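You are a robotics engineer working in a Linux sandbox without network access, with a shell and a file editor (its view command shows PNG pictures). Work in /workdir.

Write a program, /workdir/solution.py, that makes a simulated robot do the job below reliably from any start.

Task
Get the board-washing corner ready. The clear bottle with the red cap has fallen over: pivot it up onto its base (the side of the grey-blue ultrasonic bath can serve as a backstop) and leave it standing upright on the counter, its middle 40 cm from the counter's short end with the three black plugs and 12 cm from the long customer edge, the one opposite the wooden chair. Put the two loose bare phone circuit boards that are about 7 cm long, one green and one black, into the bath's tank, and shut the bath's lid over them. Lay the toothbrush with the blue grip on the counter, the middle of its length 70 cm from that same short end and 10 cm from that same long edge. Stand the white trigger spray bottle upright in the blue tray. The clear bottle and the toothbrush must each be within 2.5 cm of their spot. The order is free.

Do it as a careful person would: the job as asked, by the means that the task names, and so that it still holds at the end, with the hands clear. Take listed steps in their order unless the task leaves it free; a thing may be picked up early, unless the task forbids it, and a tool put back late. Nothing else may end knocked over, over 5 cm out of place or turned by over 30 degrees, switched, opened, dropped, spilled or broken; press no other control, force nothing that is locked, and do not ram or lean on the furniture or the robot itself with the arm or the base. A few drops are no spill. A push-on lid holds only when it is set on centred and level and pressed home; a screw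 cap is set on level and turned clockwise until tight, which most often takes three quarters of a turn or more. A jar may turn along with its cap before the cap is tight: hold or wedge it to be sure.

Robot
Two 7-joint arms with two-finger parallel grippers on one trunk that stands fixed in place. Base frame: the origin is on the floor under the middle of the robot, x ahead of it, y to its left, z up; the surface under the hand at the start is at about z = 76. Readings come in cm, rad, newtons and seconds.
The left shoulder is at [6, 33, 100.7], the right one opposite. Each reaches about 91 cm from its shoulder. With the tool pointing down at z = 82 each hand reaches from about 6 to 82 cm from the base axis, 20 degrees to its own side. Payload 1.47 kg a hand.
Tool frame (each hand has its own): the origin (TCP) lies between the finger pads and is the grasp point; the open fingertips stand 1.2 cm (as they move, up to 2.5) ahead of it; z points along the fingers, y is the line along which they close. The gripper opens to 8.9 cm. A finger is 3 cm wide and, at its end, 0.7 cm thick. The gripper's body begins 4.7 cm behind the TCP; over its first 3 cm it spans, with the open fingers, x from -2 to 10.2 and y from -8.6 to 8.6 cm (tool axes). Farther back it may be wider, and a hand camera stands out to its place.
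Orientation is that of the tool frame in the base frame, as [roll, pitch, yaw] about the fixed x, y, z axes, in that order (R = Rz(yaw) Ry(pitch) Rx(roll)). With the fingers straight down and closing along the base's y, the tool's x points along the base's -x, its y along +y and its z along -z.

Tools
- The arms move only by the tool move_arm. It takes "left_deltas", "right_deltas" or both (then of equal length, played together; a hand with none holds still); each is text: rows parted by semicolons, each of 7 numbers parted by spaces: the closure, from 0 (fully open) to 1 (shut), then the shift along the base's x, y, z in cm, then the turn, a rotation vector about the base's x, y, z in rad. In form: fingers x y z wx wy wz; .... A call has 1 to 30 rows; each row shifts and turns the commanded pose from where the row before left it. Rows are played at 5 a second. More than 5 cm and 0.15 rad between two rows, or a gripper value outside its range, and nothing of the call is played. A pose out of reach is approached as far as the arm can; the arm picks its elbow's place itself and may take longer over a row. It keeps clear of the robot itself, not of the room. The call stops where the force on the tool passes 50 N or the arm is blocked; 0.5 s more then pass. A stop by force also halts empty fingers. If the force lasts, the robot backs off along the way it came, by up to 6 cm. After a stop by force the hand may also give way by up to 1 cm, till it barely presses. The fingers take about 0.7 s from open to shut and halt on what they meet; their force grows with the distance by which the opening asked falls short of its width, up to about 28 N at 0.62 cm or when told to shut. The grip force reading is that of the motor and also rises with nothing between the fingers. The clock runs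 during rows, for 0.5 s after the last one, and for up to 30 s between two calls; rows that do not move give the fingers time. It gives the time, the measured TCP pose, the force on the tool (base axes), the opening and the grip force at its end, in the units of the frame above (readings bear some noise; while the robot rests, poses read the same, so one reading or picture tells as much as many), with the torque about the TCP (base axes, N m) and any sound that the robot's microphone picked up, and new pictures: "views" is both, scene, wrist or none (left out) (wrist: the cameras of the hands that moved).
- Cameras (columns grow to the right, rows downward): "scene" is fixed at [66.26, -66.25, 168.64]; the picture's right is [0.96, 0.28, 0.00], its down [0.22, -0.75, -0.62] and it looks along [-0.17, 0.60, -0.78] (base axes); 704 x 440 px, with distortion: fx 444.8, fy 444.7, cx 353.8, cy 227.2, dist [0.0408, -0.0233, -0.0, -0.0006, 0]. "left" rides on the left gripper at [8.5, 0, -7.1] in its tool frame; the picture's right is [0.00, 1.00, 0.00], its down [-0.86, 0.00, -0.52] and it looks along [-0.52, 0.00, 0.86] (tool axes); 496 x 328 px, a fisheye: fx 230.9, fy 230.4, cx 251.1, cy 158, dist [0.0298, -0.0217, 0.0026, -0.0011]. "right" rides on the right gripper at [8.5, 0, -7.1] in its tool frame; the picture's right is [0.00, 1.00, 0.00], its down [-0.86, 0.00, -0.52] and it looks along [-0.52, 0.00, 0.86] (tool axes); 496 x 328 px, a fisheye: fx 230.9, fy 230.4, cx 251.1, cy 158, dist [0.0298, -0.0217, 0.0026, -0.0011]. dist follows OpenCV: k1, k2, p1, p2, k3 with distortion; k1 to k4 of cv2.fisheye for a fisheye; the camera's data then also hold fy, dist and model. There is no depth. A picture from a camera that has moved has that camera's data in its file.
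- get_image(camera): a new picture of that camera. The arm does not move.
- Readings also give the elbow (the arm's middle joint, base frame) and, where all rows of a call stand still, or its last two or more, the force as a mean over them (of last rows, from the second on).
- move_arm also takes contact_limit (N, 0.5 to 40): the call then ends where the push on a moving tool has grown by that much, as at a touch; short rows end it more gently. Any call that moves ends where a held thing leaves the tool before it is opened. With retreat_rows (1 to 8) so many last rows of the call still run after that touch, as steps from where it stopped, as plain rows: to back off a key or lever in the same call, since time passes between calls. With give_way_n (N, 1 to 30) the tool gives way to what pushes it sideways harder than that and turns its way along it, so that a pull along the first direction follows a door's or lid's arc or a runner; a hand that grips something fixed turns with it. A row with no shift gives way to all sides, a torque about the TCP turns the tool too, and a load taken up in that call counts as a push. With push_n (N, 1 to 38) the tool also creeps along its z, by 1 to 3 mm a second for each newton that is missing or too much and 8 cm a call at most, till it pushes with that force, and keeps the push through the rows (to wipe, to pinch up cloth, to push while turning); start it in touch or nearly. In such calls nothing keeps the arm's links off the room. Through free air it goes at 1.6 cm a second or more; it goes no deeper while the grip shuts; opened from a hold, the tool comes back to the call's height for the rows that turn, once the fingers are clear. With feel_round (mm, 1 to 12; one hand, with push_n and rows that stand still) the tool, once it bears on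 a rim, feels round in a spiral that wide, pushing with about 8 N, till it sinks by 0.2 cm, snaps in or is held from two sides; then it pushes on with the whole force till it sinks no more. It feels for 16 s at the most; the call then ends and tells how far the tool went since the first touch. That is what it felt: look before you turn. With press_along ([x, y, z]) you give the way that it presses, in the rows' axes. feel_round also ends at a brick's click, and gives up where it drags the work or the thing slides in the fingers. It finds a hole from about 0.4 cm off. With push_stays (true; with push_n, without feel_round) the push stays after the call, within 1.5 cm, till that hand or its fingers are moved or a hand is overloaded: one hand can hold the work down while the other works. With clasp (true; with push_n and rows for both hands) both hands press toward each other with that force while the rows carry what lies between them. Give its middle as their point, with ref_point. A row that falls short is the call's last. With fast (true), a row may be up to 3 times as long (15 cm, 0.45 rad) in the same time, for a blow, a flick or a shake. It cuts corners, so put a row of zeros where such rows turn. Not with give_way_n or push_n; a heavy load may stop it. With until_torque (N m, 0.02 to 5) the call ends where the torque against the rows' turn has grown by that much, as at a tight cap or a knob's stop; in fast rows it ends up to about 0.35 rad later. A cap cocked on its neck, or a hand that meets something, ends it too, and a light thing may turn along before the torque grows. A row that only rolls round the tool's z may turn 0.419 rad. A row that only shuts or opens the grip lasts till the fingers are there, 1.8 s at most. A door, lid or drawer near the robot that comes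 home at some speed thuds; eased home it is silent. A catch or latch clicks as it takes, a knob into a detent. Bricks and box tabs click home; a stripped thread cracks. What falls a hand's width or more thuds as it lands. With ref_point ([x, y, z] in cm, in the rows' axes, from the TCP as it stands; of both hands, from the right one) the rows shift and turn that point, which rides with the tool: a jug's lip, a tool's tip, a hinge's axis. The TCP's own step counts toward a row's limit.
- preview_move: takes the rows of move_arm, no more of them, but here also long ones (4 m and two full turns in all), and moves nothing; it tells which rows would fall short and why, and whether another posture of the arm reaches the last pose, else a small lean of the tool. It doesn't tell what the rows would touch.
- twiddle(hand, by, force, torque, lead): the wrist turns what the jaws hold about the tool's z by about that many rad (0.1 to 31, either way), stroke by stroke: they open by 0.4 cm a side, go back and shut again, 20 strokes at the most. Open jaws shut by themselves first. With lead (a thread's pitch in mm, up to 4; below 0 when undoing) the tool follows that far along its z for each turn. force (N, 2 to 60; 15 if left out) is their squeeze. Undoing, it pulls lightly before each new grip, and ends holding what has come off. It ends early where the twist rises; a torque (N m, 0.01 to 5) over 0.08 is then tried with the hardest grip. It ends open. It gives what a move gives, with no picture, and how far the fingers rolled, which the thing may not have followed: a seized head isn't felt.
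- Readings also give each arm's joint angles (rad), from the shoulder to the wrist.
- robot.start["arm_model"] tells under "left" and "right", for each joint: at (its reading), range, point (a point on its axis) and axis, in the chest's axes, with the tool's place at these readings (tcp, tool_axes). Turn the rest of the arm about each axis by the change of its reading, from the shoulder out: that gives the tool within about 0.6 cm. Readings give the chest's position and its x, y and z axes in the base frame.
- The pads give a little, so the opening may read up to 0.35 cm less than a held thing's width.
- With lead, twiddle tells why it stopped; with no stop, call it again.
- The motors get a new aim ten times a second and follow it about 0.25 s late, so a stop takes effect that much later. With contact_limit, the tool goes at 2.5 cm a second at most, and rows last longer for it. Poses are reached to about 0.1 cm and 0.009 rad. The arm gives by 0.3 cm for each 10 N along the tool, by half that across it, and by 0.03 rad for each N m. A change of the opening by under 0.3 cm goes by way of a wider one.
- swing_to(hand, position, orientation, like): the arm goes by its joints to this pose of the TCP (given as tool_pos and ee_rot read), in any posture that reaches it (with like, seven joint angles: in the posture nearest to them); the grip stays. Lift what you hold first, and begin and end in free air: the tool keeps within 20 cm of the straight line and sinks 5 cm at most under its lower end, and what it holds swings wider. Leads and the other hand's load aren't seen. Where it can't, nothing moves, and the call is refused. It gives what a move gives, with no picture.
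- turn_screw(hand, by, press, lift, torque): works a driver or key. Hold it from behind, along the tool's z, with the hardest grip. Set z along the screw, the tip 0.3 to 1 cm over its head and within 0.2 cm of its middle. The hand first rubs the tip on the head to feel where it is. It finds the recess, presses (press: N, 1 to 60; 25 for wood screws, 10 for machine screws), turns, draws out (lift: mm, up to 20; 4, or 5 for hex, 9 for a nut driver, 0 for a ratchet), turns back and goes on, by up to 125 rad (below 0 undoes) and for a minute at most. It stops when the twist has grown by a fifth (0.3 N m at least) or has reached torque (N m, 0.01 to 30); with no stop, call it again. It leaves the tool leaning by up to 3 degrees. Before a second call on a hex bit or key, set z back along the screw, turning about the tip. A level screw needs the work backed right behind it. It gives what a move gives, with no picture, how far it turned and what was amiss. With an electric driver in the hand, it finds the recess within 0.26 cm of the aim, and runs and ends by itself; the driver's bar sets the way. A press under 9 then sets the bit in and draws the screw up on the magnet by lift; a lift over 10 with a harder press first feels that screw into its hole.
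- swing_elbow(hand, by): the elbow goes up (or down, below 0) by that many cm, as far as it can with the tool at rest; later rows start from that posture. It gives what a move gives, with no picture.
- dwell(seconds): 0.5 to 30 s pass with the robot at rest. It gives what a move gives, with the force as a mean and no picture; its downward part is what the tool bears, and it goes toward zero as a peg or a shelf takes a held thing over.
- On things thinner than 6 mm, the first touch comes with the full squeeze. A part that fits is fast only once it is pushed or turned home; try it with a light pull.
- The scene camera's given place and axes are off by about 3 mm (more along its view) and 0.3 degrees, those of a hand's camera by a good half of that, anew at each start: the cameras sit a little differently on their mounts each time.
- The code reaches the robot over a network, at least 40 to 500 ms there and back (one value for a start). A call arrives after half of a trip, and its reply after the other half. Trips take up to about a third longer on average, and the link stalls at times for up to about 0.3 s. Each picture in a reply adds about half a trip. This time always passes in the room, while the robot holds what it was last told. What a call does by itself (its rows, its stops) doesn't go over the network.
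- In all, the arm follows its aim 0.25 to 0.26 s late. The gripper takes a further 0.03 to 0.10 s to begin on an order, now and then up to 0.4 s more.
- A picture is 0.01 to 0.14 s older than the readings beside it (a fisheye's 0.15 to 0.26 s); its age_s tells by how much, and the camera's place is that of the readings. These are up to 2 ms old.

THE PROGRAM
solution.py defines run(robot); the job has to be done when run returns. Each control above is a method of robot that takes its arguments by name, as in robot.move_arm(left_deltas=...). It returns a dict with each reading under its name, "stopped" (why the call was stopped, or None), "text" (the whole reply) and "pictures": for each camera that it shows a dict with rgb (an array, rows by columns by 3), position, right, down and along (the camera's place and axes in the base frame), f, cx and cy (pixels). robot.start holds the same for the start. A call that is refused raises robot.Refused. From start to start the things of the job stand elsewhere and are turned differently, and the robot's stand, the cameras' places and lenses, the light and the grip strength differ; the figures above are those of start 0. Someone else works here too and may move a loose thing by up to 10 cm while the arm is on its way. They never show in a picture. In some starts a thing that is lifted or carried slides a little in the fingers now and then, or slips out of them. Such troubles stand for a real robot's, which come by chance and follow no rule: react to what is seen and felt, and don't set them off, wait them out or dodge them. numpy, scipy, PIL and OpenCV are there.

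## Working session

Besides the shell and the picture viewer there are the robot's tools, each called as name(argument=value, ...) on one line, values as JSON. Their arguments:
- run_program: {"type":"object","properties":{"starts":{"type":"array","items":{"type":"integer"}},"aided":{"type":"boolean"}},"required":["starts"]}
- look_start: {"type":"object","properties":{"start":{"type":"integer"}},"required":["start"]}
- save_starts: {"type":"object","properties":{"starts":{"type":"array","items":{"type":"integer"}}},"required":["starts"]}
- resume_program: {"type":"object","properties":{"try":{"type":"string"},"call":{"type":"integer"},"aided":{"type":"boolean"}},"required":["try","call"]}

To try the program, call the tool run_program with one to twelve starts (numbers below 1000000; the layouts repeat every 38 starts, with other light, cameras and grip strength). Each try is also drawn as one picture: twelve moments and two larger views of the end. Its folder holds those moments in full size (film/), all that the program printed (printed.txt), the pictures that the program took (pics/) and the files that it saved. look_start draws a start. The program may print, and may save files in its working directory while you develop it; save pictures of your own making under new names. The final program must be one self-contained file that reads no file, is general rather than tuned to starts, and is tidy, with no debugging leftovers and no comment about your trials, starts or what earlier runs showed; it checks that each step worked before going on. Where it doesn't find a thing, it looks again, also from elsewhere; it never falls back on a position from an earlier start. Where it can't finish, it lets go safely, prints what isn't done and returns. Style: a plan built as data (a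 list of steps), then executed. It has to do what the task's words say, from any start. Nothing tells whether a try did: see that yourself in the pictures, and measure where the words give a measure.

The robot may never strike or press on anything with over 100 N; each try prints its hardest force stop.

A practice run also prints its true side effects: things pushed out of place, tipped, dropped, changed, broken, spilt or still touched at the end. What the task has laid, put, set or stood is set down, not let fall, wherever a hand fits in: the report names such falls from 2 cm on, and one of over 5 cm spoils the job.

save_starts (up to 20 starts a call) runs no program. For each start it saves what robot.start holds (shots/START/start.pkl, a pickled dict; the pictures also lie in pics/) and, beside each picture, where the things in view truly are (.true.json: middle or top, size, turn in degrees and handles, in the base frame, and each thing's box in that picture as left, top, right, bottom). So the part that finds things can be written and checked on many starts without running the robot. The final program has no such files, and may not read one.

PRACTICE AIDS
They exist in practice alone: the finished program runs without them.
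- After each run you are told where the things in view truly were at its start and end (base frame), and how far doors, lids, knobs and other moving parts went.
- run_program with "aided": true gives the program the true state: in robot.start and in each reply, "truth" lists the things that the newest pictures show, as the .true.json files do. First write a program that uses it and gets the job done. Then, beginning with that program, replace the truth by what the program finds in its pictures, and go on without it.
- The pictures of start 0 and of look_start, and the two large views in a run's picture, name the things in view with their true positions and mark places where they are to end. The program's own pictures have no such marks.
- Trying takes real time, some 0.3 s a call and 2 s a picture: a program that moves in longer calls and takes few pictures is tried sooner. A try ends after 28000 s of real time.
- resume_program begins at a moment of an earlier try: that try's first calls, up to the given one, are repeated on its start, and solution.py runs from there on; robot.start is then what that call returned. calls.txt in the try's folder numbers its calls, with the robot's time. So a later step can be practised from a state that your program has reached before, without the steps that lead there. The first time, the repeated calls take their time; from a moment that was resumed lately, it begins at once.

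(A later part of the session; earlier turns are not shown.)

```bash
cd /workdir && cat src/30_planning.py src/35_options.py
```

```text
# ------------------------------------------------------------------------------------ planning

SAFE_HEIGHT = TOP + 38.0                    # the TCP clears everything on the counter here
LEAST_GAP = 0.15


class Arm:
    """Kinematics of one arm, for many postures at once."""

    def __init__(self, model, chest):
        self.zero = np.array(model["at"])
        self.low, self.high = np.array(model["range"]).T
        self.points = chest.at(model["point"])
        self.axes = unit(np.array(model["axis"]) @ chest.R.T)
        self.tool = chest.times(Pose(np.array(model["tcp"]), np.array(model["tool_axes"]).T))
        self.cross = np.array([np.cross(np.eye(3), axis) for axis in self.axes])
        self.shoulder, elbow, wrist = self.points[[0, 3, 4]]
        self.span = np.linalg.norm(elbow - self.shoulder) + np.linalg.norm(wrist - elbow)
        self.wrist = self.tool.local(wrist)

    def forward(self, joints):
        """TCP, tool axes, and a point and the axis of each joint."""
        angle = (joints - self.zero)[..., None, None]
        turns = np.eye(3) + np.sin(angle) * self.cross + (1 - np.cos(angle)) * (self.cross @ self.cross)
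        R, shift = np.tile(np.eye(3), (len(joints), 1, 1)), 0.0
        points, axes = np.empty((2, len(joints), 7, 3))
        for j in range(7):
            points[:, j], axes[:, j] = R @ self.points[j] + shift, R @ self.axes[j]
            R = R @ turns[:, j]
            shift = points[:, j] - R @ self.points[j]
        return R @ self.tool.p + shift, R @ self.tool.R, points, axes

    def solve(self, joints, point, tool_axes, rounds):
        """Least joint motion toward a pose, as the arm itself makes it; also tells which arrived."""
        for _ in range(rounds):
            tcp, R, points, axes = self.forward(joints)
            spin = Rotation.from_matrix(tool_axes @ R.transpose(0, 2, 1)).as_rotvec()
            error = np.hstack([(point - tcp) / 30, spin])
            J = np.concatenate([np.cross(axes, tcp[:, None] - points) / 30, axes], 2)
            step = (J @ np.linalg.solve(J.transpose(0, 2, 1) @ J + 3e-4 * np.eye(6), error[..., None]))[..., 0]
            joints = joints + step / np.maximum(1, np.abs(step).max(1, keepdims=True) / 0.4)
        return joints, np.linalg.norm(error, axis=1) < 0.005

    def reaches(self, pose):
        x, y, z = pose.local(self.shoulder)
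        return np.hypot(np.hypot(x, y) - np.hypot(*self.wrist[:2]), z - self.wrist[2]) < self.span - 0.3

    def postures(self, pose):
        """Elbow-up postures that reach the pose."""
        facing = np.radians(heading(pose.p - self.shoulder)) * self.axes[0, 2]
        seeds = np.array([[facing + swivel, 0.2, -swivel, 1.6, 0, 1.3, roll]
                          for swivel in (-0.9, 0, 0.9) for roll in (-2.1, 0, 2.1)])
        joints, arrived = self.solve(seeds, pose.p, pose.R, 20)
        return (joints[arrived] + np.pi) % (2 * np.pi) - np.pi

    def comfort(self, joints, solids, without, cramped):
        """Above zero where a posture is usable, and higher the more room it leaves."""
        margin, most_folded, least_bent = (0.1, 2.92, -1.0) if cramped else (0.2, 2.68, 0.35)
        to_limit = np.minimum(joints - self.low, self.high - joints).min(1) - margin
        elbow = np.minimum(joints[:, 3] - 0.62, most_folded - joints[:, 3]) * 4
        wrist = np.minimum(joints[:, 5] - least_bent, 2.75 - joints[:, 5]) * 2
        points = self.forward(joints)[2]
        forearm = np.linspace(points[:, 3], points[:, 4], 8)[1:]
        room = (solids.gaps(forearm, without).min(0) - 7) / 5
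        elbow_up = (points[:, 3, 2] - self.shoulder[2] + 2) / 25
        return np.min([to_limit, elbow, wrist, room, elbow_up], axis=0)

    def above(self, pose):
        """A pose at the safe height near this one, from which the arm can swing."""
        out = (pose.p - self.shoulder) * [1, 1, 0]
        place = self.shoulder + unit(out) * np.clip(np.linalg.norm(out), 30, 52)
        lean = np.cross(pose.R[:, 2], -UP)
        upright = Rotation.from_rotvec(lean * max(0, 1 - 0.3 / (np.linalg.norm(lean) + 1e-9))).as_matrix()
        return Pose(np.array([place[0], place[1], SAFE_HEIGHT]), upright @ pose.R)


@dataclass
class Leg:
    """A stretch of motion in straight lines through poses."""
    poses: list
    opening: float
    touches: tuple = ()                     # things that the fingers and the load may touch
    carries: str = ""                       # the thing in the hand
    load: np.ndarray = None                 # its spheres in the tool frame
    room: float = 1.5                       # clearance wished for
    grip: tuple = None                      # how the fingers shut at its end

    def clearance(self, start, solids):
        points, axes = between([start, *self.poses], 1.5, 0.1)
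        front = finger_spheres(self.opening)
        if self.load is not None:
            front = np.vstack([front, self.load])
        return min(solids.clearance(front, points, axes, (self.carries, "counter", *self.touches)),
                   solids.clearance(palm_spheres(self.opening), points, axes, (self.carries,)))


@dataclass
class Option:
    """One way to do a stage of a step; `then` yields the ways to do the next stage."""
    cost: float
    legs: dict
    then: Callable = None

    @property
    def poses(self):
        return [pose for leg in self.legs.values() for pose in leg.poses]


@dataclass
class Route:
    """Track of postures through some legs; each row of the arrays is one way to begin."""
    joints: np.ndarray
    comfort: np.ndarray
    first: np.ndarray                       # the posture to swing to, or NaN to go on from here
    legs: dict = field(default_factory=dict)
    hand: str = ""

    def extended(self, arm, poses, rate):
        joints, comfort, trail = self.joints, self.comfort, []
        if not len(joints):
            return self
        for point, axes in zip(*between(poses, 4.0, 0.2)):
            after, arrived = arm.solve(joints, point, axes, 4)
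            comfort = np.where(arrived & (np.abs(after - joints).max(1) < 0.7), comfort, -1)
            joints = after
            trail.append(after)
            if comfort.max() < 0:
                break
        comfort = np.minimum(comfort, rate(np.vstack(trail)).reshape(len(trail), -1).min(0))
        usable = comfort > 0
        return Route(joints[usable], comfort[usable], self.first[usable], self.legs, self.hand)

    @property
    def poses(self):
        return [pose for leg in self.legs.values() for pose in leg.poses]

    @property
    def swing(self):
        """The posture to swing to first, or None if the arm can go on from where it is."""
        direct = np.isnan(self.first[:, 0])
        twisted = np.abs(np.nan_to_num(self.first[:, 2]))
        best = np.argmax(np.minimum(self.comfort, 0.6) + 0.45 * direct - 0.1 * twisted)
        return None if direct[best] else self.first[best]


class Planner:
    """Searches options, cheapest first, for one that an arm can follow clear of everything."""

    def __init__(self, arms, poses, joints, solids, approve=lambda route: True):
        self.arms, self.poses, self.joints, self.solids, self.approve = arms, poses, joints, solids, approve
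        self.effort = 0                     # tracks that may still be tried
        self.cramped = False                # whether postures near the joints' ends will do

    def fresh(self, options, avoid=()):
        """A route for either hand, which may begin with a swing; `avoid` holds hands with first poses."""
        entries = [(self.strain(hand, option.poses[0]), hand, option) for option in options for hand in HANDS
                   if not any(hand == other and option.poses[0].near(pose, 2.5, 10) for other, pose in avoid)]
        return self.search(lambda: self.cheapest(entries, self.lead_in))

    def onward(self, options, hand):
        """A route that goes straight on from where the hand is."""
        options = list(options)
        return self.search(lambda: self.follow_up(options, self.here(hand), self.poses[hand]))

    def search(self, plan):
        for cramped in (False, True):
            self.cramped, self.effort = cramped, 600
            if route := plan():
                return route
        return None

    def track(self, route, poses, carried=()):
        arm = self.arms[route.hand]
        return route.extended(arm, poses, lambda joints: arm.comfort(joints, self.solids, carried, self.cramped))

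    def follow_up(self, options, route, end):
        return self.cheapest([(0, route.hand, option) for option in options], lambda *_: route, end)

    def here(self, hand):
        return Route(self.joints[hand][None], np.ones(1), np.full((1, 7), np.nan), hand=hand)

    def strain(self, hand, start):
        """Favours the nearer arm, and a way that begins where the hand already is."""
        return 0.1 * abs(apart(start.p, self.arms[hand].shoulder) - 45) - 1.5 * start.near(self.poses[hand], 12, 25)

    def lead_in(self, hand, option):
        """The ways to reach the option's first pose: straight from here, or from a swing above it."""
        arm, leg = self.arms[hand], option.legs["look"]
        start, high = leg.poses[0], arm.above(leg.poses[0])
        postures = arm.postures(high)
        swung = Route(postures, np.ones(len(postures)), postures, hand=hand)
        ways = [(self.here(hand), self.poses[hand]), (swung, high)]
        needed = min(2.5, leg.clearance(start, self.solids) - 0.5)
        routes = [self.track(route, [origin, start]) for route, origin in ways
                  if leg.clearance(origin, self.solids) > needed]
        if routes:
            return Route(*(np.concatenate([getattr(route, name) for route in routes])
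                           for name in ("joints", "comfort", "first")), hand=hand)
        return None

    def penalty(self, option, start):
        """The cost of passing close to things, or None if the option would touch one."""
        total = 0.0
        for leg in option.legs.values():
            gap = leg.clearance(start, self.solids)
            if gap < LEAST_GAP:
                return None
            total += 6 * max(0, leg.room - gap)
            start = leg.poses[-1]
        return total

    def cheapest(self, entries, begin, end=None):
        queue = [(extra + option.cost, i, False, hand, option) for i, (extra, hand, option) in enumerate(entries)]
        heapq.heapify(queue)
        while queue and self.effort > 0:
            cost, i, weighed, hand, option = heapq.heappop(queue)
            arm, poses = self.arms[hand], option.poses
            start = poses[0] if end is None else end
            if not weighed:
                penalty = self.penalty(option, start) if all(map(arm.reaches, poses)) else None
                if penalty is not None:
                    heapq.heappush(queue, (cost + penalty, i, True, hand, option))
                continue
            self.effort -= 1
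            route = begin(hand, option)
            carried = tuple(leg.carries for leg in option.legs.values())
            route = route and self.track(route, [start, *poses], carried)
            if not route or not len(route.joints):
                continue
            route.legs = {**route.legs, **option.legs}
            if option.then:
                route = self.follow_up(option.then(), route, poses[-1])
            elif not self.approve(route):
                route, self.effort = None, self.effort - 60
            if route:
                return route
        return None


# ------------------------------------------------------------------------- ways to do each step


class Grip(NamedTuple):
    opening: float                          # while the fingers come and go
    width: float                            # of the thing between them
    on_counter: bool = False                # the fingertips feel for the counter first
    press: float = 0.0                      # and stay pressed to it by this much


BRUSH_GRIP = Grip(3.2, 1.35, True, -0.1)
END_GRIP = Grip(8.55, BOARD_LENGTH, True, 0.12)
SIDE_GRIP = Grip(6.0, 4.4, True, 0.08)
CAP_GRIP = Grip(6.4, 3.45)
HEAD_GRIP = Grip(6.4, 2.45)
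LID_OPENING = 8.45
LOOK_BACK = 9.0
LEANS = (0, 15, -15, 30, -30)


def leaning(yaws, pitches=LEANS, rolls=(0,)):
    """Tool axes to choose from, each with its cost."""
    return [(0.03 * abs(pitch) + 0.15 * abs(roll), downward(yaw, pitch, roll))
            for yaw, pitch, roll in product(yaws, pitches, rolls)]


def both_ways(yaw):
    return yaw, yaw + 180


def views_of(point, yaws, pitches):
    """High poses from which a hand's camera has the point in clear view; the first ones are preferred."""
    for (i, yaw), (j, pitch) in product(enumerate(yaws), enumerate(pitches)):
        axes = downward(yaw, pitch)
        ray, lens = axes @ CLEAR_RAY, axes @ LENS
        place = point - lens + ray * (SAFE_HEIGHT + lens[2] - point[2]) / ray[2]
        yield Option(0.2 * i + 0.7 * j, {"look": Leg([Pose(place, axes)], WIDEST)})


def top_views(point, counter):
    return views_of(point, counter.yaw + np.array([0, 30, -30, 70, -70]), (23, 35, 10, 48))


def side_views(sprayer):
    return views_of(sprayer.at((0, 0, 20)), sprayer.yaw + np.array([90, -90, 55, -55, 125, -125]), (55, -9))


def ways_up(arm, pose, opening):
    for back, rise in ((0, 0), (0, 5), (5, 0), (0, 12), (5, 8), (0, 20)):
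        poses = [pose.backed(back).raised(rise), arm.above(pose)]
        yield Option(0.01 * (back + rise), {"rise": Leg(poses, opening, room=3.0)})


def picks(name, thing, grip, grasps, then):
    """Take hold of a thing; `then(held, grasp)` yields what follows, given its pose in the tool frame."""
    for cost, grasp in grasps:
        follow = partial(then, grasp.inverse().times(thing), grasp)
        for extra, look in ((0, grasp.backed(LOOK_BACK)), (0.5, grasp.raised(LOOK_BACK))):
            legs = {"look": Leg([look], grip.opening),
                    "reach": Leg([grasp], grip.opening, (name,), room=0.8, grip=grip)}
            yield Option(cost + extra, legs, follow)


def holding(name, grip, held):
    return partial(Leg, opening=grip.width, carries=name, load=spheres(SHAPES[name], held))


def puts(name, grip, goals, height, held, start, touches=(), room=1.5, vias=((),)):
    """Carry a held thing, its underside so high over the counter, and set it down at one of the goals."""
    laden = holding(name, grip, held)
    lifted = start.raised(TOP + height - start.times(held).p[2])
    for (cost, goal), via in product(goals, vias):
        end = goal.times(held.inverse())
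        bends = [lifted.shifted((point - lifted.at(held.p)) * [1, 1, 0]) for point in via]
        yield Option(cost + len(via) + 0.4 * np.linalg.norm(start.offset(end)[1]), {
            "lift": laden([lifted], touches=(*BOARDS, "tray"), room=0.3),
            "carry": laden([*bends, end.raised(TOP + height - goal.p[2])], room=min(room, 1.0)),
            "lower": laden([end], touches=touches, room=room),
            "leave": Leg([end.raised(6)], grip.opening, touches, carries=name, room=0)})


def free_places(things, name):
    """Places on the customer side, with their distances to the nearest other thing."""
    places = things["counter"].at([(x, y, 0) for x in range(6, 23, 4) for y in range(-60, -5, 4)])
    return places, Solids(things).gaps(places + UP, ("counter", name), within=20.0)


def brush_options(things):
    brush, counter = things["brush"], things["counter"]
    goals = [(np.hypot(*shift) * 2, level(counter.at(np.add(BRUSH_SPOT, (*shift, 0))), brush.yaw + spin))
             for spin in (0, 20, -20, 45, -45, 70, -70, 90, -90)
             for shift in ((0, 0), (-1.2, 0), (1.2, 0), (0, 1.2), (0, -1.2))]
    grasps = [(cost, resting(level(brush.at((-2.3, 0, 0))).p, axes, BRUSH_GRIP.opening))
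              for cost, axes in leaning(both_ways(brush.yaw), (*LEANS, 42, -42), (0, 8, -8))]
    return picks("brush", brush, BRUSH_GRIP, grasps, partial(puts, "brush", BRUSH_GRIP, goals, 4.0))


def face_up(board):
    """The turn that tells which face of a board lies up."""
    return Pose(np.zeros(3), turn(UP, -board.yaw) @ board.R)


def tank_puts(things, name, held, start):
    """Carry a board over the open lid, leaning the hand as far as the reach needs, and down into the tank."""
    bath, laden = things["bath"], holding(name, END_GRIP, held)
    lifted = start.raised(23)
    for (tilt, lean), x, yaw in product(((0, 0), (0, 14), (3, 17), (5, 19), (7, 21)), (0.2, 0.6, 1.0), (90, -90)):
        goal = Pose(np.array([x, 0, TANK_FLOOR + 0.04 * tilt]), turn(Y, -tilt) @ turn(UP, yaw))
        end = bath.times(goal).times(face_up(things[name])).times(held.inverse())
        over, inside = (Pose(end.p + height * UP, turn(bath.R[:, 1], -degrees) @ end.R)
                        for height, degrees in ((18.5, lean - tilt), (6, (lean - tilt) / 5)))
        yield Option(0.05 * lean + 0.5 * x + 0.4 * np.linalg.norm(start.offset(end)[1]), {
            "lift": laden([lifted], touches=BOARDS, room=0.3),
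            "carry": laden([over]),
            "lower": laden([inside, end], touches=BOARDS, room=0.8),
            "leave": Leg([inside, over], END_GRIP.opening, BOARDS, room=0)})


def end_grasp(board, axes):
    return resting(level(board.p).p + 0.6 * unit(axes[:, 0] * [1, 1, 0]), axes, END_GRIP.opening)


def tank_options(things, name):
    """Hold a board by its ends, the one grip that fits into the tank."""
    board = things[name]
    grasps = [(4 * cost, end_grasp(board, axes)) for cost, axes in leaning(both_ways(board.yaw + 90), (0, 7, -7))]
    return picks(name, board, END_GRIP, grasps, partial(tank_puts, things, name))


def shift_options(things, name):
    """Hold a board in any way and lay it where there is room to hold it by its ends."""
    board, yaw, solids = things[name], things["bath"].yaw, Solids(things)
    goals = []
    for place, gap in zip(*free_places(things, name)):
        grasp = end_grasp(level(place), downward(yaw))
        room = min(gap - 4, Leg([grasp], END_GRIP.opening, carries=name).clearance(grasp.raised(23), solids))
        cost = 0.05 * apart(place, board.p) + 2 * max(0, 3.5 - room) + max(0, 38 - apart(SHOULDERS, place).min())
        goals += [(cost, level(place, yaw + spin).times(face_up(board)))
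                  for spin in (90, -90, 60, -60, 120, -120) if room > 1]
    goals = sorted(goals, key=lambda goal: goal[0])[:24]
    for grip, across, points in ((SIDE_GRIP, 0, ((-0.8, 0, 0), (-2.4, 0, 0), (0.6, 0, 0))), (END_GRIP, 90, ((0, -0.7, 0),))):
        grasps = [(2 * cost + 0.5 * rank, resting(level(board.at(point)).p, axes, grip.opening))
                  for cost, axes in leaning(both_ways(board.yaw + across), (*LEANS, 42, -42))
                  for rank, point in enumerate(points)]
        yield from picks(name, board, grip, grasps, partial(puts, name, grip, goals, 1.2))


def on_heel(foot, yaw, degrees):
    """The bottle, its cap toward yaw, rolled up so far on the edge of its base."""
    heel = level(foot, yaw).at((-HEEL * np.radians(degrees), 0, HEEL))
    axes = turn(UP, yaw) @ turn(Y, 90 - degrees)
    return Pose(heel - axes @ (BOTTLE_RADIUS - HEEL, 0, HEEL), axes)


def pivots(things, held, grasp):
    """Pivot the bottle on the edge of its base, which slides clear of the open lid meanwhile.

    The bottle may also turn about that edge on its way up, to keep the wrist within reach.
    """
    bottle, laden = things["bottle"], holding("bottle", CAP_GRIP, held)
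    yaw = heading(bottle.R[:, 2])
    foot = level(bottle.at((0, 0, HEEL)), yaw)
    for back, aside, spin in product((0, 4, 8, 11), (0, 4, -4), (0, 45, -45, 75, -75, 100, -100)):
        arc = [on_heel(foot.at(np.array([back, aside, 0]) * min(1, degrees / 65) ** 0.7),
                       yaw + spin * (degrees / 92) ** 2, degrees) for degrees in np.linspace(0, 92, 22)[1:]]
        if min(things["counter"].local(arc[-1].p)[:2] * (1, -1)) < 6:
            continue
        on_board = sum(apart(arc[-1].p, things[name].p) < 5.5 for name in BOARDS if name in things)
        poses = [pose.times(held.inverse()) for pose in arc]
        yield Option(0.1 * back + 0.2 * abs(aside) + 0.01 * abs(spin) + on_board, {
            "raise": laden(poses[:3], touches=("bath", "tray", *BOARDS), room=0.5),
            "pivot": laden(poses[3:], touches=BOARDS),
            "leave": Leg([poses[-1].raised(7)], CAP_GRIP.opening, carries="bottle")})


def pivot_options(things):
    bottle = things["bottle"]
    cap, yaw = bottle.at((0, 0, CAP_HEIGHT)), heading(-bottle.R[:, 2])
    tools = [(0.03 * abs(slope - 66), axes) for slope in (44, 55, 66, 77, 88)
             for axes in (downward(yaw, 90 - slope), downward(yaw + 180, slope - 90))]
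    grasps = [(cost, Pose(cap, axes).backed(0.5)) for cost, axes in tools]
    return picks("bottle", bottle, CAP_GRIP, grasps, partial(pivots, things))


def bottle_options(things, places):
    """Move the standing bottle, just clear of the counter, to one of the places, each with its cost."""
    bottle, counter = things["bottle"], things["counter"]
    goals = [(cost, level(place, bottle.yaw + spin)) for cost, place in places for spin in (0, 30, -30)]
    vias = [()] + [(counter.at((x, counter.local(end)[1], 0)),) for x in (6, 13, 20) for end in (bottle.p, places[0][1])]
    grasps = [(cost, Pose(bottle.at((0, 0, CAP_HEIGHT + 0.6)), axes))
              for cost, axes in leaning(range(0, 360, 30), (0, 20, -20))]
    return picks("bottle", bottle, CAP_GRIP, grasps,
                 partial(puts, "bottle", CAP_GRIP, goals, 0.9, room=0.5, vias=vias))


def spot_options(things):
    shifts = ((0, 0, 0), (-1.2, 0, 0), (1.2, 0, 0), (0, 1.2, 0), (0, -1.2, 0))
    return bottle_options(things, [(2 * np.linalg.norm(shift), things["counter"].at(np.add(BOTTLE_SPOT, shift)))
                                   for shift in shifts])


def aside_options(things, boards):
    """Stand the bottle where it leaves room round the boards."""
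    spot = things["counter"].at(BOTTLE_SPOT)
    places = [(0.1 * apart(place, spot) + sum(max(0, 17 - apart(place, things[name].p)) for name in boards), place)
              for place, gap in zip(*free_places(things, "bottle")) if gap > 5]
    return bottle_options(things, sorted(places, key=lambda entry: entry[0])[:8]) if places else []


def lid_options(things):
    """Push the lid along its arc with the fingertips, one on each side of its handle."""
    bath = things["bath"]
    for pitch, (yaw, side) in product((30, 22, 40, 50), ((bath.yaw, 1), (bath.yaw + 180, -1))):
        axes = downward(yaw, side * pitch)
        lids = [lid_pose(bath, degrees) for degrees in np.linspace(LID_OPEN, 0, 21)]
        arc = [lid.times(resting(np.array([7.5, 0, LID_SKIN]), lid.R.T @ axes, LID_OPENING)) for lid in lids]
        before = arc[0].shifted(2.5 * lids[0].R[:, 2])
        yield Option(0.04 * abs(pitch - 30) + (side < 0), {
            "look": Leg([before.backed(LOOK_BACK)], LID_OPENING),
            "reach": Leg([before], LID_OPENING, room=0.5),
            "push": Leg(arc, LID_OPENING, ("bath",), carries="lid"),
            "leave": Leg([arc[-1].backed(LOOK_BACK)], LID_OPENING, ("bath",), carries="lid")})


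def tray_puts(things, held, start):
    tray, counter = things["tray"], things["counter"]
    goals = [(0.1 * abs(spin) + abs(u), level(tray.at((u, 0, 0)), yaw + spin).raised(TRAY_FLOOR))
             for yaw in both_ways(tray.yaw) for spin in (0, 10, -10) for u in (0, 1, -1)]
    vias = [()] + [(counter.at((x, counter.local(end)[1], 0)),) for x in (6, 20, 30) for end in (start.p, tray.p)]
    return puts("sprayer", HEAD_GRIP, goals, 3.2, held, start, ("tray",), room=0.8, vias=vias)


def sprayer_options(things):
    sprayer = things["sprayer"]
    grasps = [(cost, Pose(sprayer.at((0, 0, HEAD_HEIGHT)), axes)) for cost, axes in leaning(both_ways(sprayer.yaw))]
    return picks("sprayer", sprayer, HEAD_GRIP, grasps, partial(tray_puts, things))
```

```bash
cd /workdir && cat src/40_rig.py src/70_job.py src/80_plan.py
```

```text
# ----------------------------------------------------------------------------------- the robot


class Rig:
    """The robot, commanded by poses."""

    def __init__(self, robot):
        self.robot, self.readings = robot, dict(robot.start)
        chest = Pose(np.array(robot.start["chest position"]), np.array(robot.start["chest axes"]).T)
        self.arms = {hand: Arm(robot.start["arm_model"][hand], chest) for hand in HANDS}
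        self.opening = dict.fromkeys(HANDS, WIDEST)

    def call(self, control, **arguments):
        try:
            return getattr(self.robot, control)(**arguments)
        except self.robot.Refused as refusal:
            raise Trouble(f"{control} was refused: {refusal}") from refusal

    def read(self, hand, name):
        return np.array(self.readings[f"{hand}_{name}"], float)

    def pose(self, hand):
        return Pose(self.read(hand, "tool_pos"), Rotation.from_euler("xyz", self.read(hand, "ee_rot")).as_matrix())

    def holds(self, hand, grip):
        return abs(self.read(hand, "grip_width") - grip.width) < 0.55

    def rows(self, hand, steps, openings):
        rows = np.column_stack([np.clip(1 - np.array(openings) / WIDEST, 0, 1), steps])
        return {f"{hand}_deltas": "; ".join(" ".join(f"{value:.4f}" for value in row) for row in rows)}

    def play(self, hand, steps, openings=None, **options):
        """Plays rows of shift and turn, with the opening kept or given for each row."""
        openings = openings or [self.opening[hand]] * len(steps)
        self.opening[hand] = openings[-1]
        reply = self.call("move_arm", **self.rows(hand, steps, openings), **options)
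        self.readings.update(reply)
        return reply

    def can_follow(self, route):
        poses = [self.pose(route.hand), *route.poses]
        steps = [np.concatenate(a.offset(b)) for a, b in zip(poses, poses[1:])]
        reply = self.call("preview_move", **self.rows(route.hand, steps, [self.opening[route.hand]] * len(steps)))
        return "would fall short" not in reply["text"]

    def move(self, hand, poses, pace=3.0, limit=None):
        """Follows straight lines through the poses; with a force limit, tells whether a touch ended it."""
        start = self.pose(hand)
        points, axes = between([start, *poses], pace, min(0.12, 0.07 * pace))
        before = np.concatenate([[start.R], axes[:-1]])
        spins = Rotation.from_matrix(axes @ before.transpose(0, 2, 1)).as_rotvec()
        steps = np.vstack([np.hstack([np.diff(points, axis=0, prepend=[start.p]), spins]), np.zeros(6)])
        guard = {"contact_limit": limit} if limit else {}
        for first in range(0, len(steps), 30):
            stopped = self.play(hand, steps[first:first + 30], **guard)["stopped"]
            if stopped and limit and "as was asked" in stopped:
                return True
            if stopped:
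                raise Trouble(f"the {hand} arm {stopped}")
        if not self.pose(hand).near(poses[-1], 1.2, 5):
            raise Trouble(f"the {hand} arm fell short of its pose")
        return False

    def swing(self, hand, pose, posture):
        angles = Rotation.from_matrix(pose.R).as_euler("xyz")
        reply = self.call("swing_to", hand=hand, position=pose.p.tolist(), orientation=angles.tolist(),
                          like=posture.tolist())
        self.readings.update(reply)
        if reply["stopped"]:
            raise Trouble(f"the {hand} arm {reply['stopped']}")

    def open(self, hand, opening):
        if abs(opening - self.opening[hand]) > 0.05:
            self.play(hand, np.zeros((2, 6)), [opening] * 2)

    def squeeze(self, hand, grip):
        """Shuts the fingers on a thing; the hand draws back as much as the fingertips advance."""
        openings = np.linspace(self.opening[hand], grip.width, 4)
        steps = np.zeros((6, 6))
        if grip.on_counter:
            steps[:3, :3] = -np.diff(fingertip(openings))[:, None] * self.pose(hand).R[:, 2] + grip.press / 3 * -UP
        self.play(hand, steps, [*openings[1:], *[max(0.0, grip.width - 1.2)] * 3])

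    def body(self):
        """Spheres that fill both arms and hands."""
        rows = []
        for hand, arm in self.arms.items():
            joints = arm.forward(self.read(hand, "joint angles")[None])[2][0]
            links = np.vstack([np.linspace(a, b, 10) for a, b in zip(joints[[0, 3, 4]], joints[[3, 4, 6]])])
            opening = round(float(self.read(hand, "grip_width")), 1)
            gripper = np.vstack([finger_spheres(opening), palm_spheres(opening)])
            gripper[:, :3] = self.pose(hand).at(gripper[:, :3])
            rows += [np.column_stack([links, np.full(len(links), 5.5)]), gripper]
        return np.vstack(rows)

    def views(self):
        return [View(picture, self.body()) for picture in self.readings["pictures"].values()]

    def look(self, hand):
        """Lets the hand come to rest and takes pictures from it and from the scene camera."""
        self.play(hand, np.zeros((2, 6)), views="both")
        return self.views()


# ------------------------------------------------------------------------------------- the job

LOOSE = ("bottle", "tray", "brush", "sprayer", *BOARDS)
USUAL_AREAS = {"bath": (24, -28), "bottle": (16, -30), "green board": (14, -20), "black board": (14, -20),
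               "tray": (20, -62), "brush": (30, -66), "sprayer": (14, -100)}
SEARCH_AREAS = ((12, -18), (26, -32), (10, -45), (30, -66), (10, -72), (14, -95), (14, -118))


class NoWay(Trouble):
    """Something is in the way, so trying again at once won't help."""


class Job:
    """What is known of the things on the counter, and the skills that handle them."""

    def __init__(self, robot):
        self.rig = Rig(robot)
        self.things = {"robot": Pose(np.zeros(3), np.eye(3))}
        self.views = [View(picture) for picture in robot.start["pictures"].values()]
        self.parked = set()
        self.lid_shut = False

    # ---- getting about

    def planner(self, **checks):
        rig = self.rig
        return Planner(rig.arms, {hand: rig.pose(hand) for hand in HANDS},
                       {hand: rig.read(hand, "joint angles") for hand in HANDS}, Solids(self.things), **checks)

    def rise(self, hand):
        """Brings the hand up to where it can swing."""
        rig, pose = self.rig, self.rig.pose(hand)
        if pose.p[2] < SAFE_HEIGHT - 2:
            route = self.planner().onward(ways_up(rig.arms[hand], pose, rig.opening[hand]), hand)
            if route:
                rig.move(hand, route.legs["rise"].poses)
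            elif rig.move(hand, [pose.raised(8), rig.arms[hand].above(pose)], limit=10):
                raise Trouble(f"the {hand} hand met something on its way up")

    def park(self, hand):
        if hand not in self.parked:
            arm = self.rig.arms[hand]
            side = np.sign(arm.shoulder[1])
            pose = Pose(np.array([26, side * 60, SAFE_HEIGHT + 4]), downward(side * 50))
            postures = arm.postures(pose)
            self.rise(hand)
            self.rig.swing(hand, pose, postures[np.argmin(np.abs(postures[:, 2]))])
            self.parked.add(hand)

    def go(self, route):
        """Brings the route's hand to its first pose, with the other arm out of the way."""
        hand = route.hand
        for other in set(HANDS) - {hand}:
            self.park(other)
        self.parked.discard(hand)
        if route.swing is not None:
            self.rise(hand)
            self.rig.swing(hand, self.rig.arms[hand].above(route.poses[0]), route.swing)
        self.rig.open(hand, route.legs["look"].opening)
        self.rig.move(hand, [route.poses[0]])

    # ---- looking

    def notice(self, names):
        """Updates the things that the newest views show, and returns their names."""
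        found = {name: find(name, self.views, self.things) for name in names}
        self.things.update({name: pose for name, pose in found.items() if pose is not None})
        return {name for name, pose in found.items() if pose is not None}

    def look(self, hand, names, which="both"):
        self.views = self.rig.pictures(hand, which)
        return self.notice(names)

    def look_from(self, views, names):
        route = self.planner().fresh(views)
        if not route:
            return set()
        self.go(route)
        return self.look(route.hand, names)

    def lying_about(self):
        return [name for name in LOOSE if not (name in BOARDS and self.in_tank(name))]

    def search(self, name):
        """Looks for a thing from above where it was, then along the counter."""
        counter = self.things["counter"]
        views = [top_views(counter.at((*area, 0)), counter) for area in (USUAL_AREAS[name], *SEARCH_AREAS)]
        if name in self.things:
            last = self.things[name]
            views.insert(0, side_views(last) if name == "sprayer" else top_views(last.p, counter))
        for options in views:
            if name in self.look_from(options, {name, *self.lying_about()}):
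                return
        raise NoWay(f"the {name} is not to be seen")

    def survey(self):
        """Finds the counter and the bath, and whatever lies about."""
        self.notice(["counter"])
        counter = self.things["fixtures"] = self.things["counter"]
        self.notice(["bath", *LOOSE])
        for area in ((10, -14), (33, -32), (20, -64), (10, -100)):
            self.look_from(top_views(counter.at((*area, 0)), counter), ["bath", *LOOSE])
            self.things["lid"] = lid_pose(self.things["bath"], LID_OPEN)

    def close_in(self, name, options):
        """Moves up to a thing, and returns a route planned on what is seen from there."""
        rig, dead_ends = self.rig, []
        for _ in range(6):
            if name not in self.things:
                self.search(name)
            route = self.planner().fresh(options(), dead_ends)
            if not route:
                raise NoWay(f"no free way to handle the {name} was found")
            self.go(route)
            hand = route.hand
            if name not in self.look(hand, {name, *self.lying_about()}):
                dead_ends.append((hand, rig.pose(hand)))
                self.search(name)
                continue
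            nearby = [option for option in options() if option.poses[0].near(rig.pose(hand), 2.5, 10)]
            route = self.planner(approve=rig.can_follow).onward(nearby, hand)
            if route:
                rig.open(hand, route.legs["look"].opening)
                rig.move(hand, [route.poses[0]])
                return route
            dead_ends.append((hand, rig.pose(hand)))
        raise NoWay(f"the hand could not be brought up to the {name}")

    # ---- handling

    def grasp(self, name, route, grip):
        """Takes hold of the thing, and returns its pose in the tool frame."""
        rig, hand, goal = self.rig, route.hand, route.legs["reach"].poses[-1]
        if grip.on_counter:
            early = rig.move(hand, [goal.raised(1.0)], pace=1.5, limit=3)
            met = early or rig.move(hand, [goal.raised(-0.8)], pace=0.2, limit=3)
            reached = met and not early and rig.pose(hand).p[2] < goal.p[2] + 0.5
        else:
            reached = not rig.move(hand, [goal], pace=1.5, limit=3)
        if reached:
            rig.squeeze(hand, grip)
        if not (reached and rig.holds(hand, grip)):
            rig.open(hand, grip.opening)
            rig.move(hand, [route.poses[0]])
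            raise Trouble(f"the fingers did not get hold of the {name}")
        return goal.inverse().times(self.things[name])

    def carry(self, name, hand, grip, poses, pace=2.0, limit=None):
        touched = self.rig.move(hand, poses, pace, limit)
        if not self.rig.holds(hand, grip):
            raise Trouble(f"the {name} slipped from the fingers")
        return touched

    def set_down(self, name, hand, grip, poses):
        """Lowers the held thing through the poses until it rests; returns how far over the last one."""
        end = poses[-1]
        if not (self.carry(name, hand, grip, [*poses[:-1], end.raised(0.6)], 1.0, 3.5)
                or self.carry(name, hand, grip, [end.raised(-1.5)], 0.25, 3.5)):
            raise Trouble(f"the {name} found no support")
        return self.rig.pose(hand).p[2] - end.p[2]

    def let_go(self, hand, opening, poses):
        self.rig.open(hand, opening)
        self.rig.move(hand, poses, pace=1.5)

    def transfer(self, name, options):
        """Picks a thing up and sets it down by the route; if that fails, it is put back."""
        route = self.close_in(name, options)
        hand, legs, grip = route.hand, route.legs, route.legs["reach"].grip
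        held = self.grasp(name, route, grip)
        trail = [self.rig.pose(hand)]
        try:
            for leg, pace in (("lift", 1.0), ("carry", 2.0)):
                self.carry(name, hand, grip, legs[leg].poses, pace)
                trail += legs[leg].poses
            self.look(hand, set(self.lying_about()) - {name})
            if self.set_down(name, hand, grip, legs["lower"].poses) > 2.0:
                raise Trouble(f"the {name} met something before it was down")
        except Trouble:
            if self.rig.holds(hand, grip):
                self.rig.move(hand, trail[:0:-1], pace=2.0)
                self.set_down(name, hand, grip, trail[:1])
            self.let_go(hand, grip.opening, [self.rig.pose(hand).raised(5)])
            raise
        self.things[name] = self.rig.pose(hand).times(held)
        self.let_go(hand, legs["leave"].opening, legs["leave"].poses)
        if name not in self.look(hand, {name, *self.lying_about()}) and not self.in_tank(name):
            self.search(name)

    # ---- skills

    def lay_brush(self):
        self.transfer("brush", lambda: brush_options(self.things))

    def put_board(self, name):
        self.transfer(name, lambda: tank_options(self.things, name))

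    def free_and_put_board(self, name):
        """Makes room round a board if need be, and puts it into the tank."""
        try:
            self.put_board(name)
        except NoWay:
            self.transfer(name, lambda: shift_options(self.things, name))
            self.put_board(name)

    def pivot_bottle(self):
        """Holds the cap and pivots the bottle, whose base bears lightly on the counter all the way."""
        rig, route = self.rig, self.close_in("bottle", lambda: pivot_options(self.things))
        hand, arc = route.hand, route.legs["raise"].poses + route.legs["pivot"].poses
        held = self.grasp("bottle", route, CAP_GRIP)
        sag, trail = 0.2, [rig.pose(hand)]
        try:
            for poses in (arc[i:i + 3] for i in range(0, len(arc), 3)):
                self.carry("bottle", hand, CAP_GRIP, [pose.raised(-sag) for pose in poses], pace=1.2)
                trail += poses
                rig.play(hand, np.zeros((3, 6)))
                borne = BOTTLE_WEIGHT + rig.read(hand, "mean force")[2]
                sag += 0.2 if borne < 0.7 else -np.clip((borne - 4) / 40, 0, 0.4)
        except Trouble:
            if rig.holds(hand, CAP_GRIP):
                rig.move(hand, trail[::-1], pace=1.2)
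            self.let_go(hand, CAP_GRIP.opening, [rig.pose(hand).raised(5)])
            raise
        self.things["bottle"] = level(rig.pose(hand).at(held.p))
        self.let_go(hand, CAP_GRIP.opening, route.legs["leave"].poses)
        if "bottle" not in self.look(hand, self.lying_about()):
            self.search("bottle")

    def move_bottle(self, options):
        if not self.bottle_stands():
            raise NoWay("the bottle is not standing")
        self.transfer("bottle", options)

    def clear_bottle_from_boards(self):
        boards = [name for name in BOARDS if name in self.things and not self.in_tank(name)]
        self.move_bottle(lambda: aside_options(self.things, boards) if boards else spot_options(self.things))

    def place_bottle(self):
        self.move_bottle(lambda: spot_options(self.things))

    def shut_lid(self):
        """Pushes the lid over and presses it lightly, to feel that it lies on the rim."""
        if not all(map(self.in_tank, BOARDS)):
            raise NoWay("a board is still outside the tank")
        rig, route = self.rig, self.planner().fresh(lid_options(self.things))
        if not route:
            raise NoWay("no free way to the lid was found")
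        self.go(route)
        hand, arc = route.hand, route.legs["push"].poses
        try:
            if rig.move(hand, [*route.legs["reach"].poses, *arc[:-1]], pace=1.0, limit=12):
                raise Trouble("the lid resisted")
            met = rig.move(hand, [arc[-1].raised(-1.0)], pace=0.2, limit=5)
            self.lid_shut = met and abs(rig.pose(hand).p[2] - arc[-1].p[2]) < 0.5
        finally:
            rig.move(hand, [rig.pose(hand).backed(LOOK_BACK)])
        self.look(hand, self.lying_about())
        if self.lid_shut:
            self.things["lid"] = lid_pose(self.things["bath"], 0)

    def stand_sprayer(self):
        self.search("tray")
        self.search("sprayer")
        self.transfer("sprayer", lambda: sprayer_options(self.things))

    # ---- checks

    def on_spot(self, name, spot):
        return name in self.things and apart(self.things[name].p, self.things["counter"].at(spot)) < 1.7

    def in_tank(self, name):
        if name not in self.things or "bath" not in self.things:
            return False
        x, y, z = self.things["bath"].local(self.things[name].p)
        return abs(x) < 3.5 and abs(y) < 6.2 and z > TANK_FLOOR - 1

    def bottle_stands(self):
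        return "bottle" in self.things and self.things["bottle"].R[2, 2] > 0.95

    def bottle_clear_of_boards(self):
        return all(self.in_tank(name) or (name in self.things and "bottle" in self.things
                                          and apart(self.things[name].p, self.things["bottle"].p) > 14)
                   for name in BOARDS)

    def sprayer_in_tray(self):
        if "sprayer" not in self.things or "tray" not in self.things:
            return False
        u, v, _ = self.things["tray"].local(self.things["sprayer"].p)
        return abs(u) < 2.8 and abs(v) < 1.8


# ------------------------------------------------------------------------------------ the plan


class Step(NamedTuple):
    what: str
    do: Callable
    done: Callable
    asked: bool = True                      # False for a step that only eases a later one


PLAN = [
    *(Step(f"put the {name} into the tank if it lies free",
           partial(Job.put_board, name=name), partial(Job.in_tank, name=name), asked=False) for name in BOARDS),
    Step("pivot the bottle up onto its base", Job.pivot_bottle, Job.bottle_stands),
    Step("stand the bottle clear of the boards", Job.clear_bottle_from_boards, Job.bottle_clear_of_boards, asked=False),
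    *(Step(f"put the {name} into the tank",
           partial(Job.free_and_put_board, name=name), partial(Job.in_tank, name=name)) for name in BOARDS),
    Step("stand the bottle on its spot",
         Job.place_bottle, lambda job: job.bottle_stands() and job.on_spot("bottle", BOTTLE_SPOT)),
    Step("shut the lid", Job.shut_lid, lambda job: job.lid_shut),
    Step("lay the toothbrush on its spot", Job.lay_brush, lambda job: job.on_spot("brush", BRUSH_SPOT)),
    Step("stand the spray bottle in the tray", Job.stand_sprayer, Job.sprayer_in_tray),
]
ROUNDS = 3
TRIES = 3


def attempt(what, action):
    """Runs an action; tells whether another try at once could help."""
    try:
        action()
    except Trouble as trouble:
        print(f"{what}: {trouble}")
        return not isinstance(trouble, NoWay)
    return True


def run(robot):
    job = Job(robot)
    attempt("look over the counter", job.survey)
    for _ in range(ROUNDS):
        for step in PLAN:
            for _ in range(TRIES):
                if step.done(job) or not attempt(step.what, partial(step.do, job)):
                    break
        if all(step.done(job) for step in PLAN if step.asked):
            break
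    for hand in HANDS:
        attempt(f"draw the {hand} arm back", partial(job.park, hand))
    undone = [step.what for step in PLAN if step.asked and not step.done(job)]
    print("Not done: " + "; ".join(undone) if undone else "All steps are done.")
```

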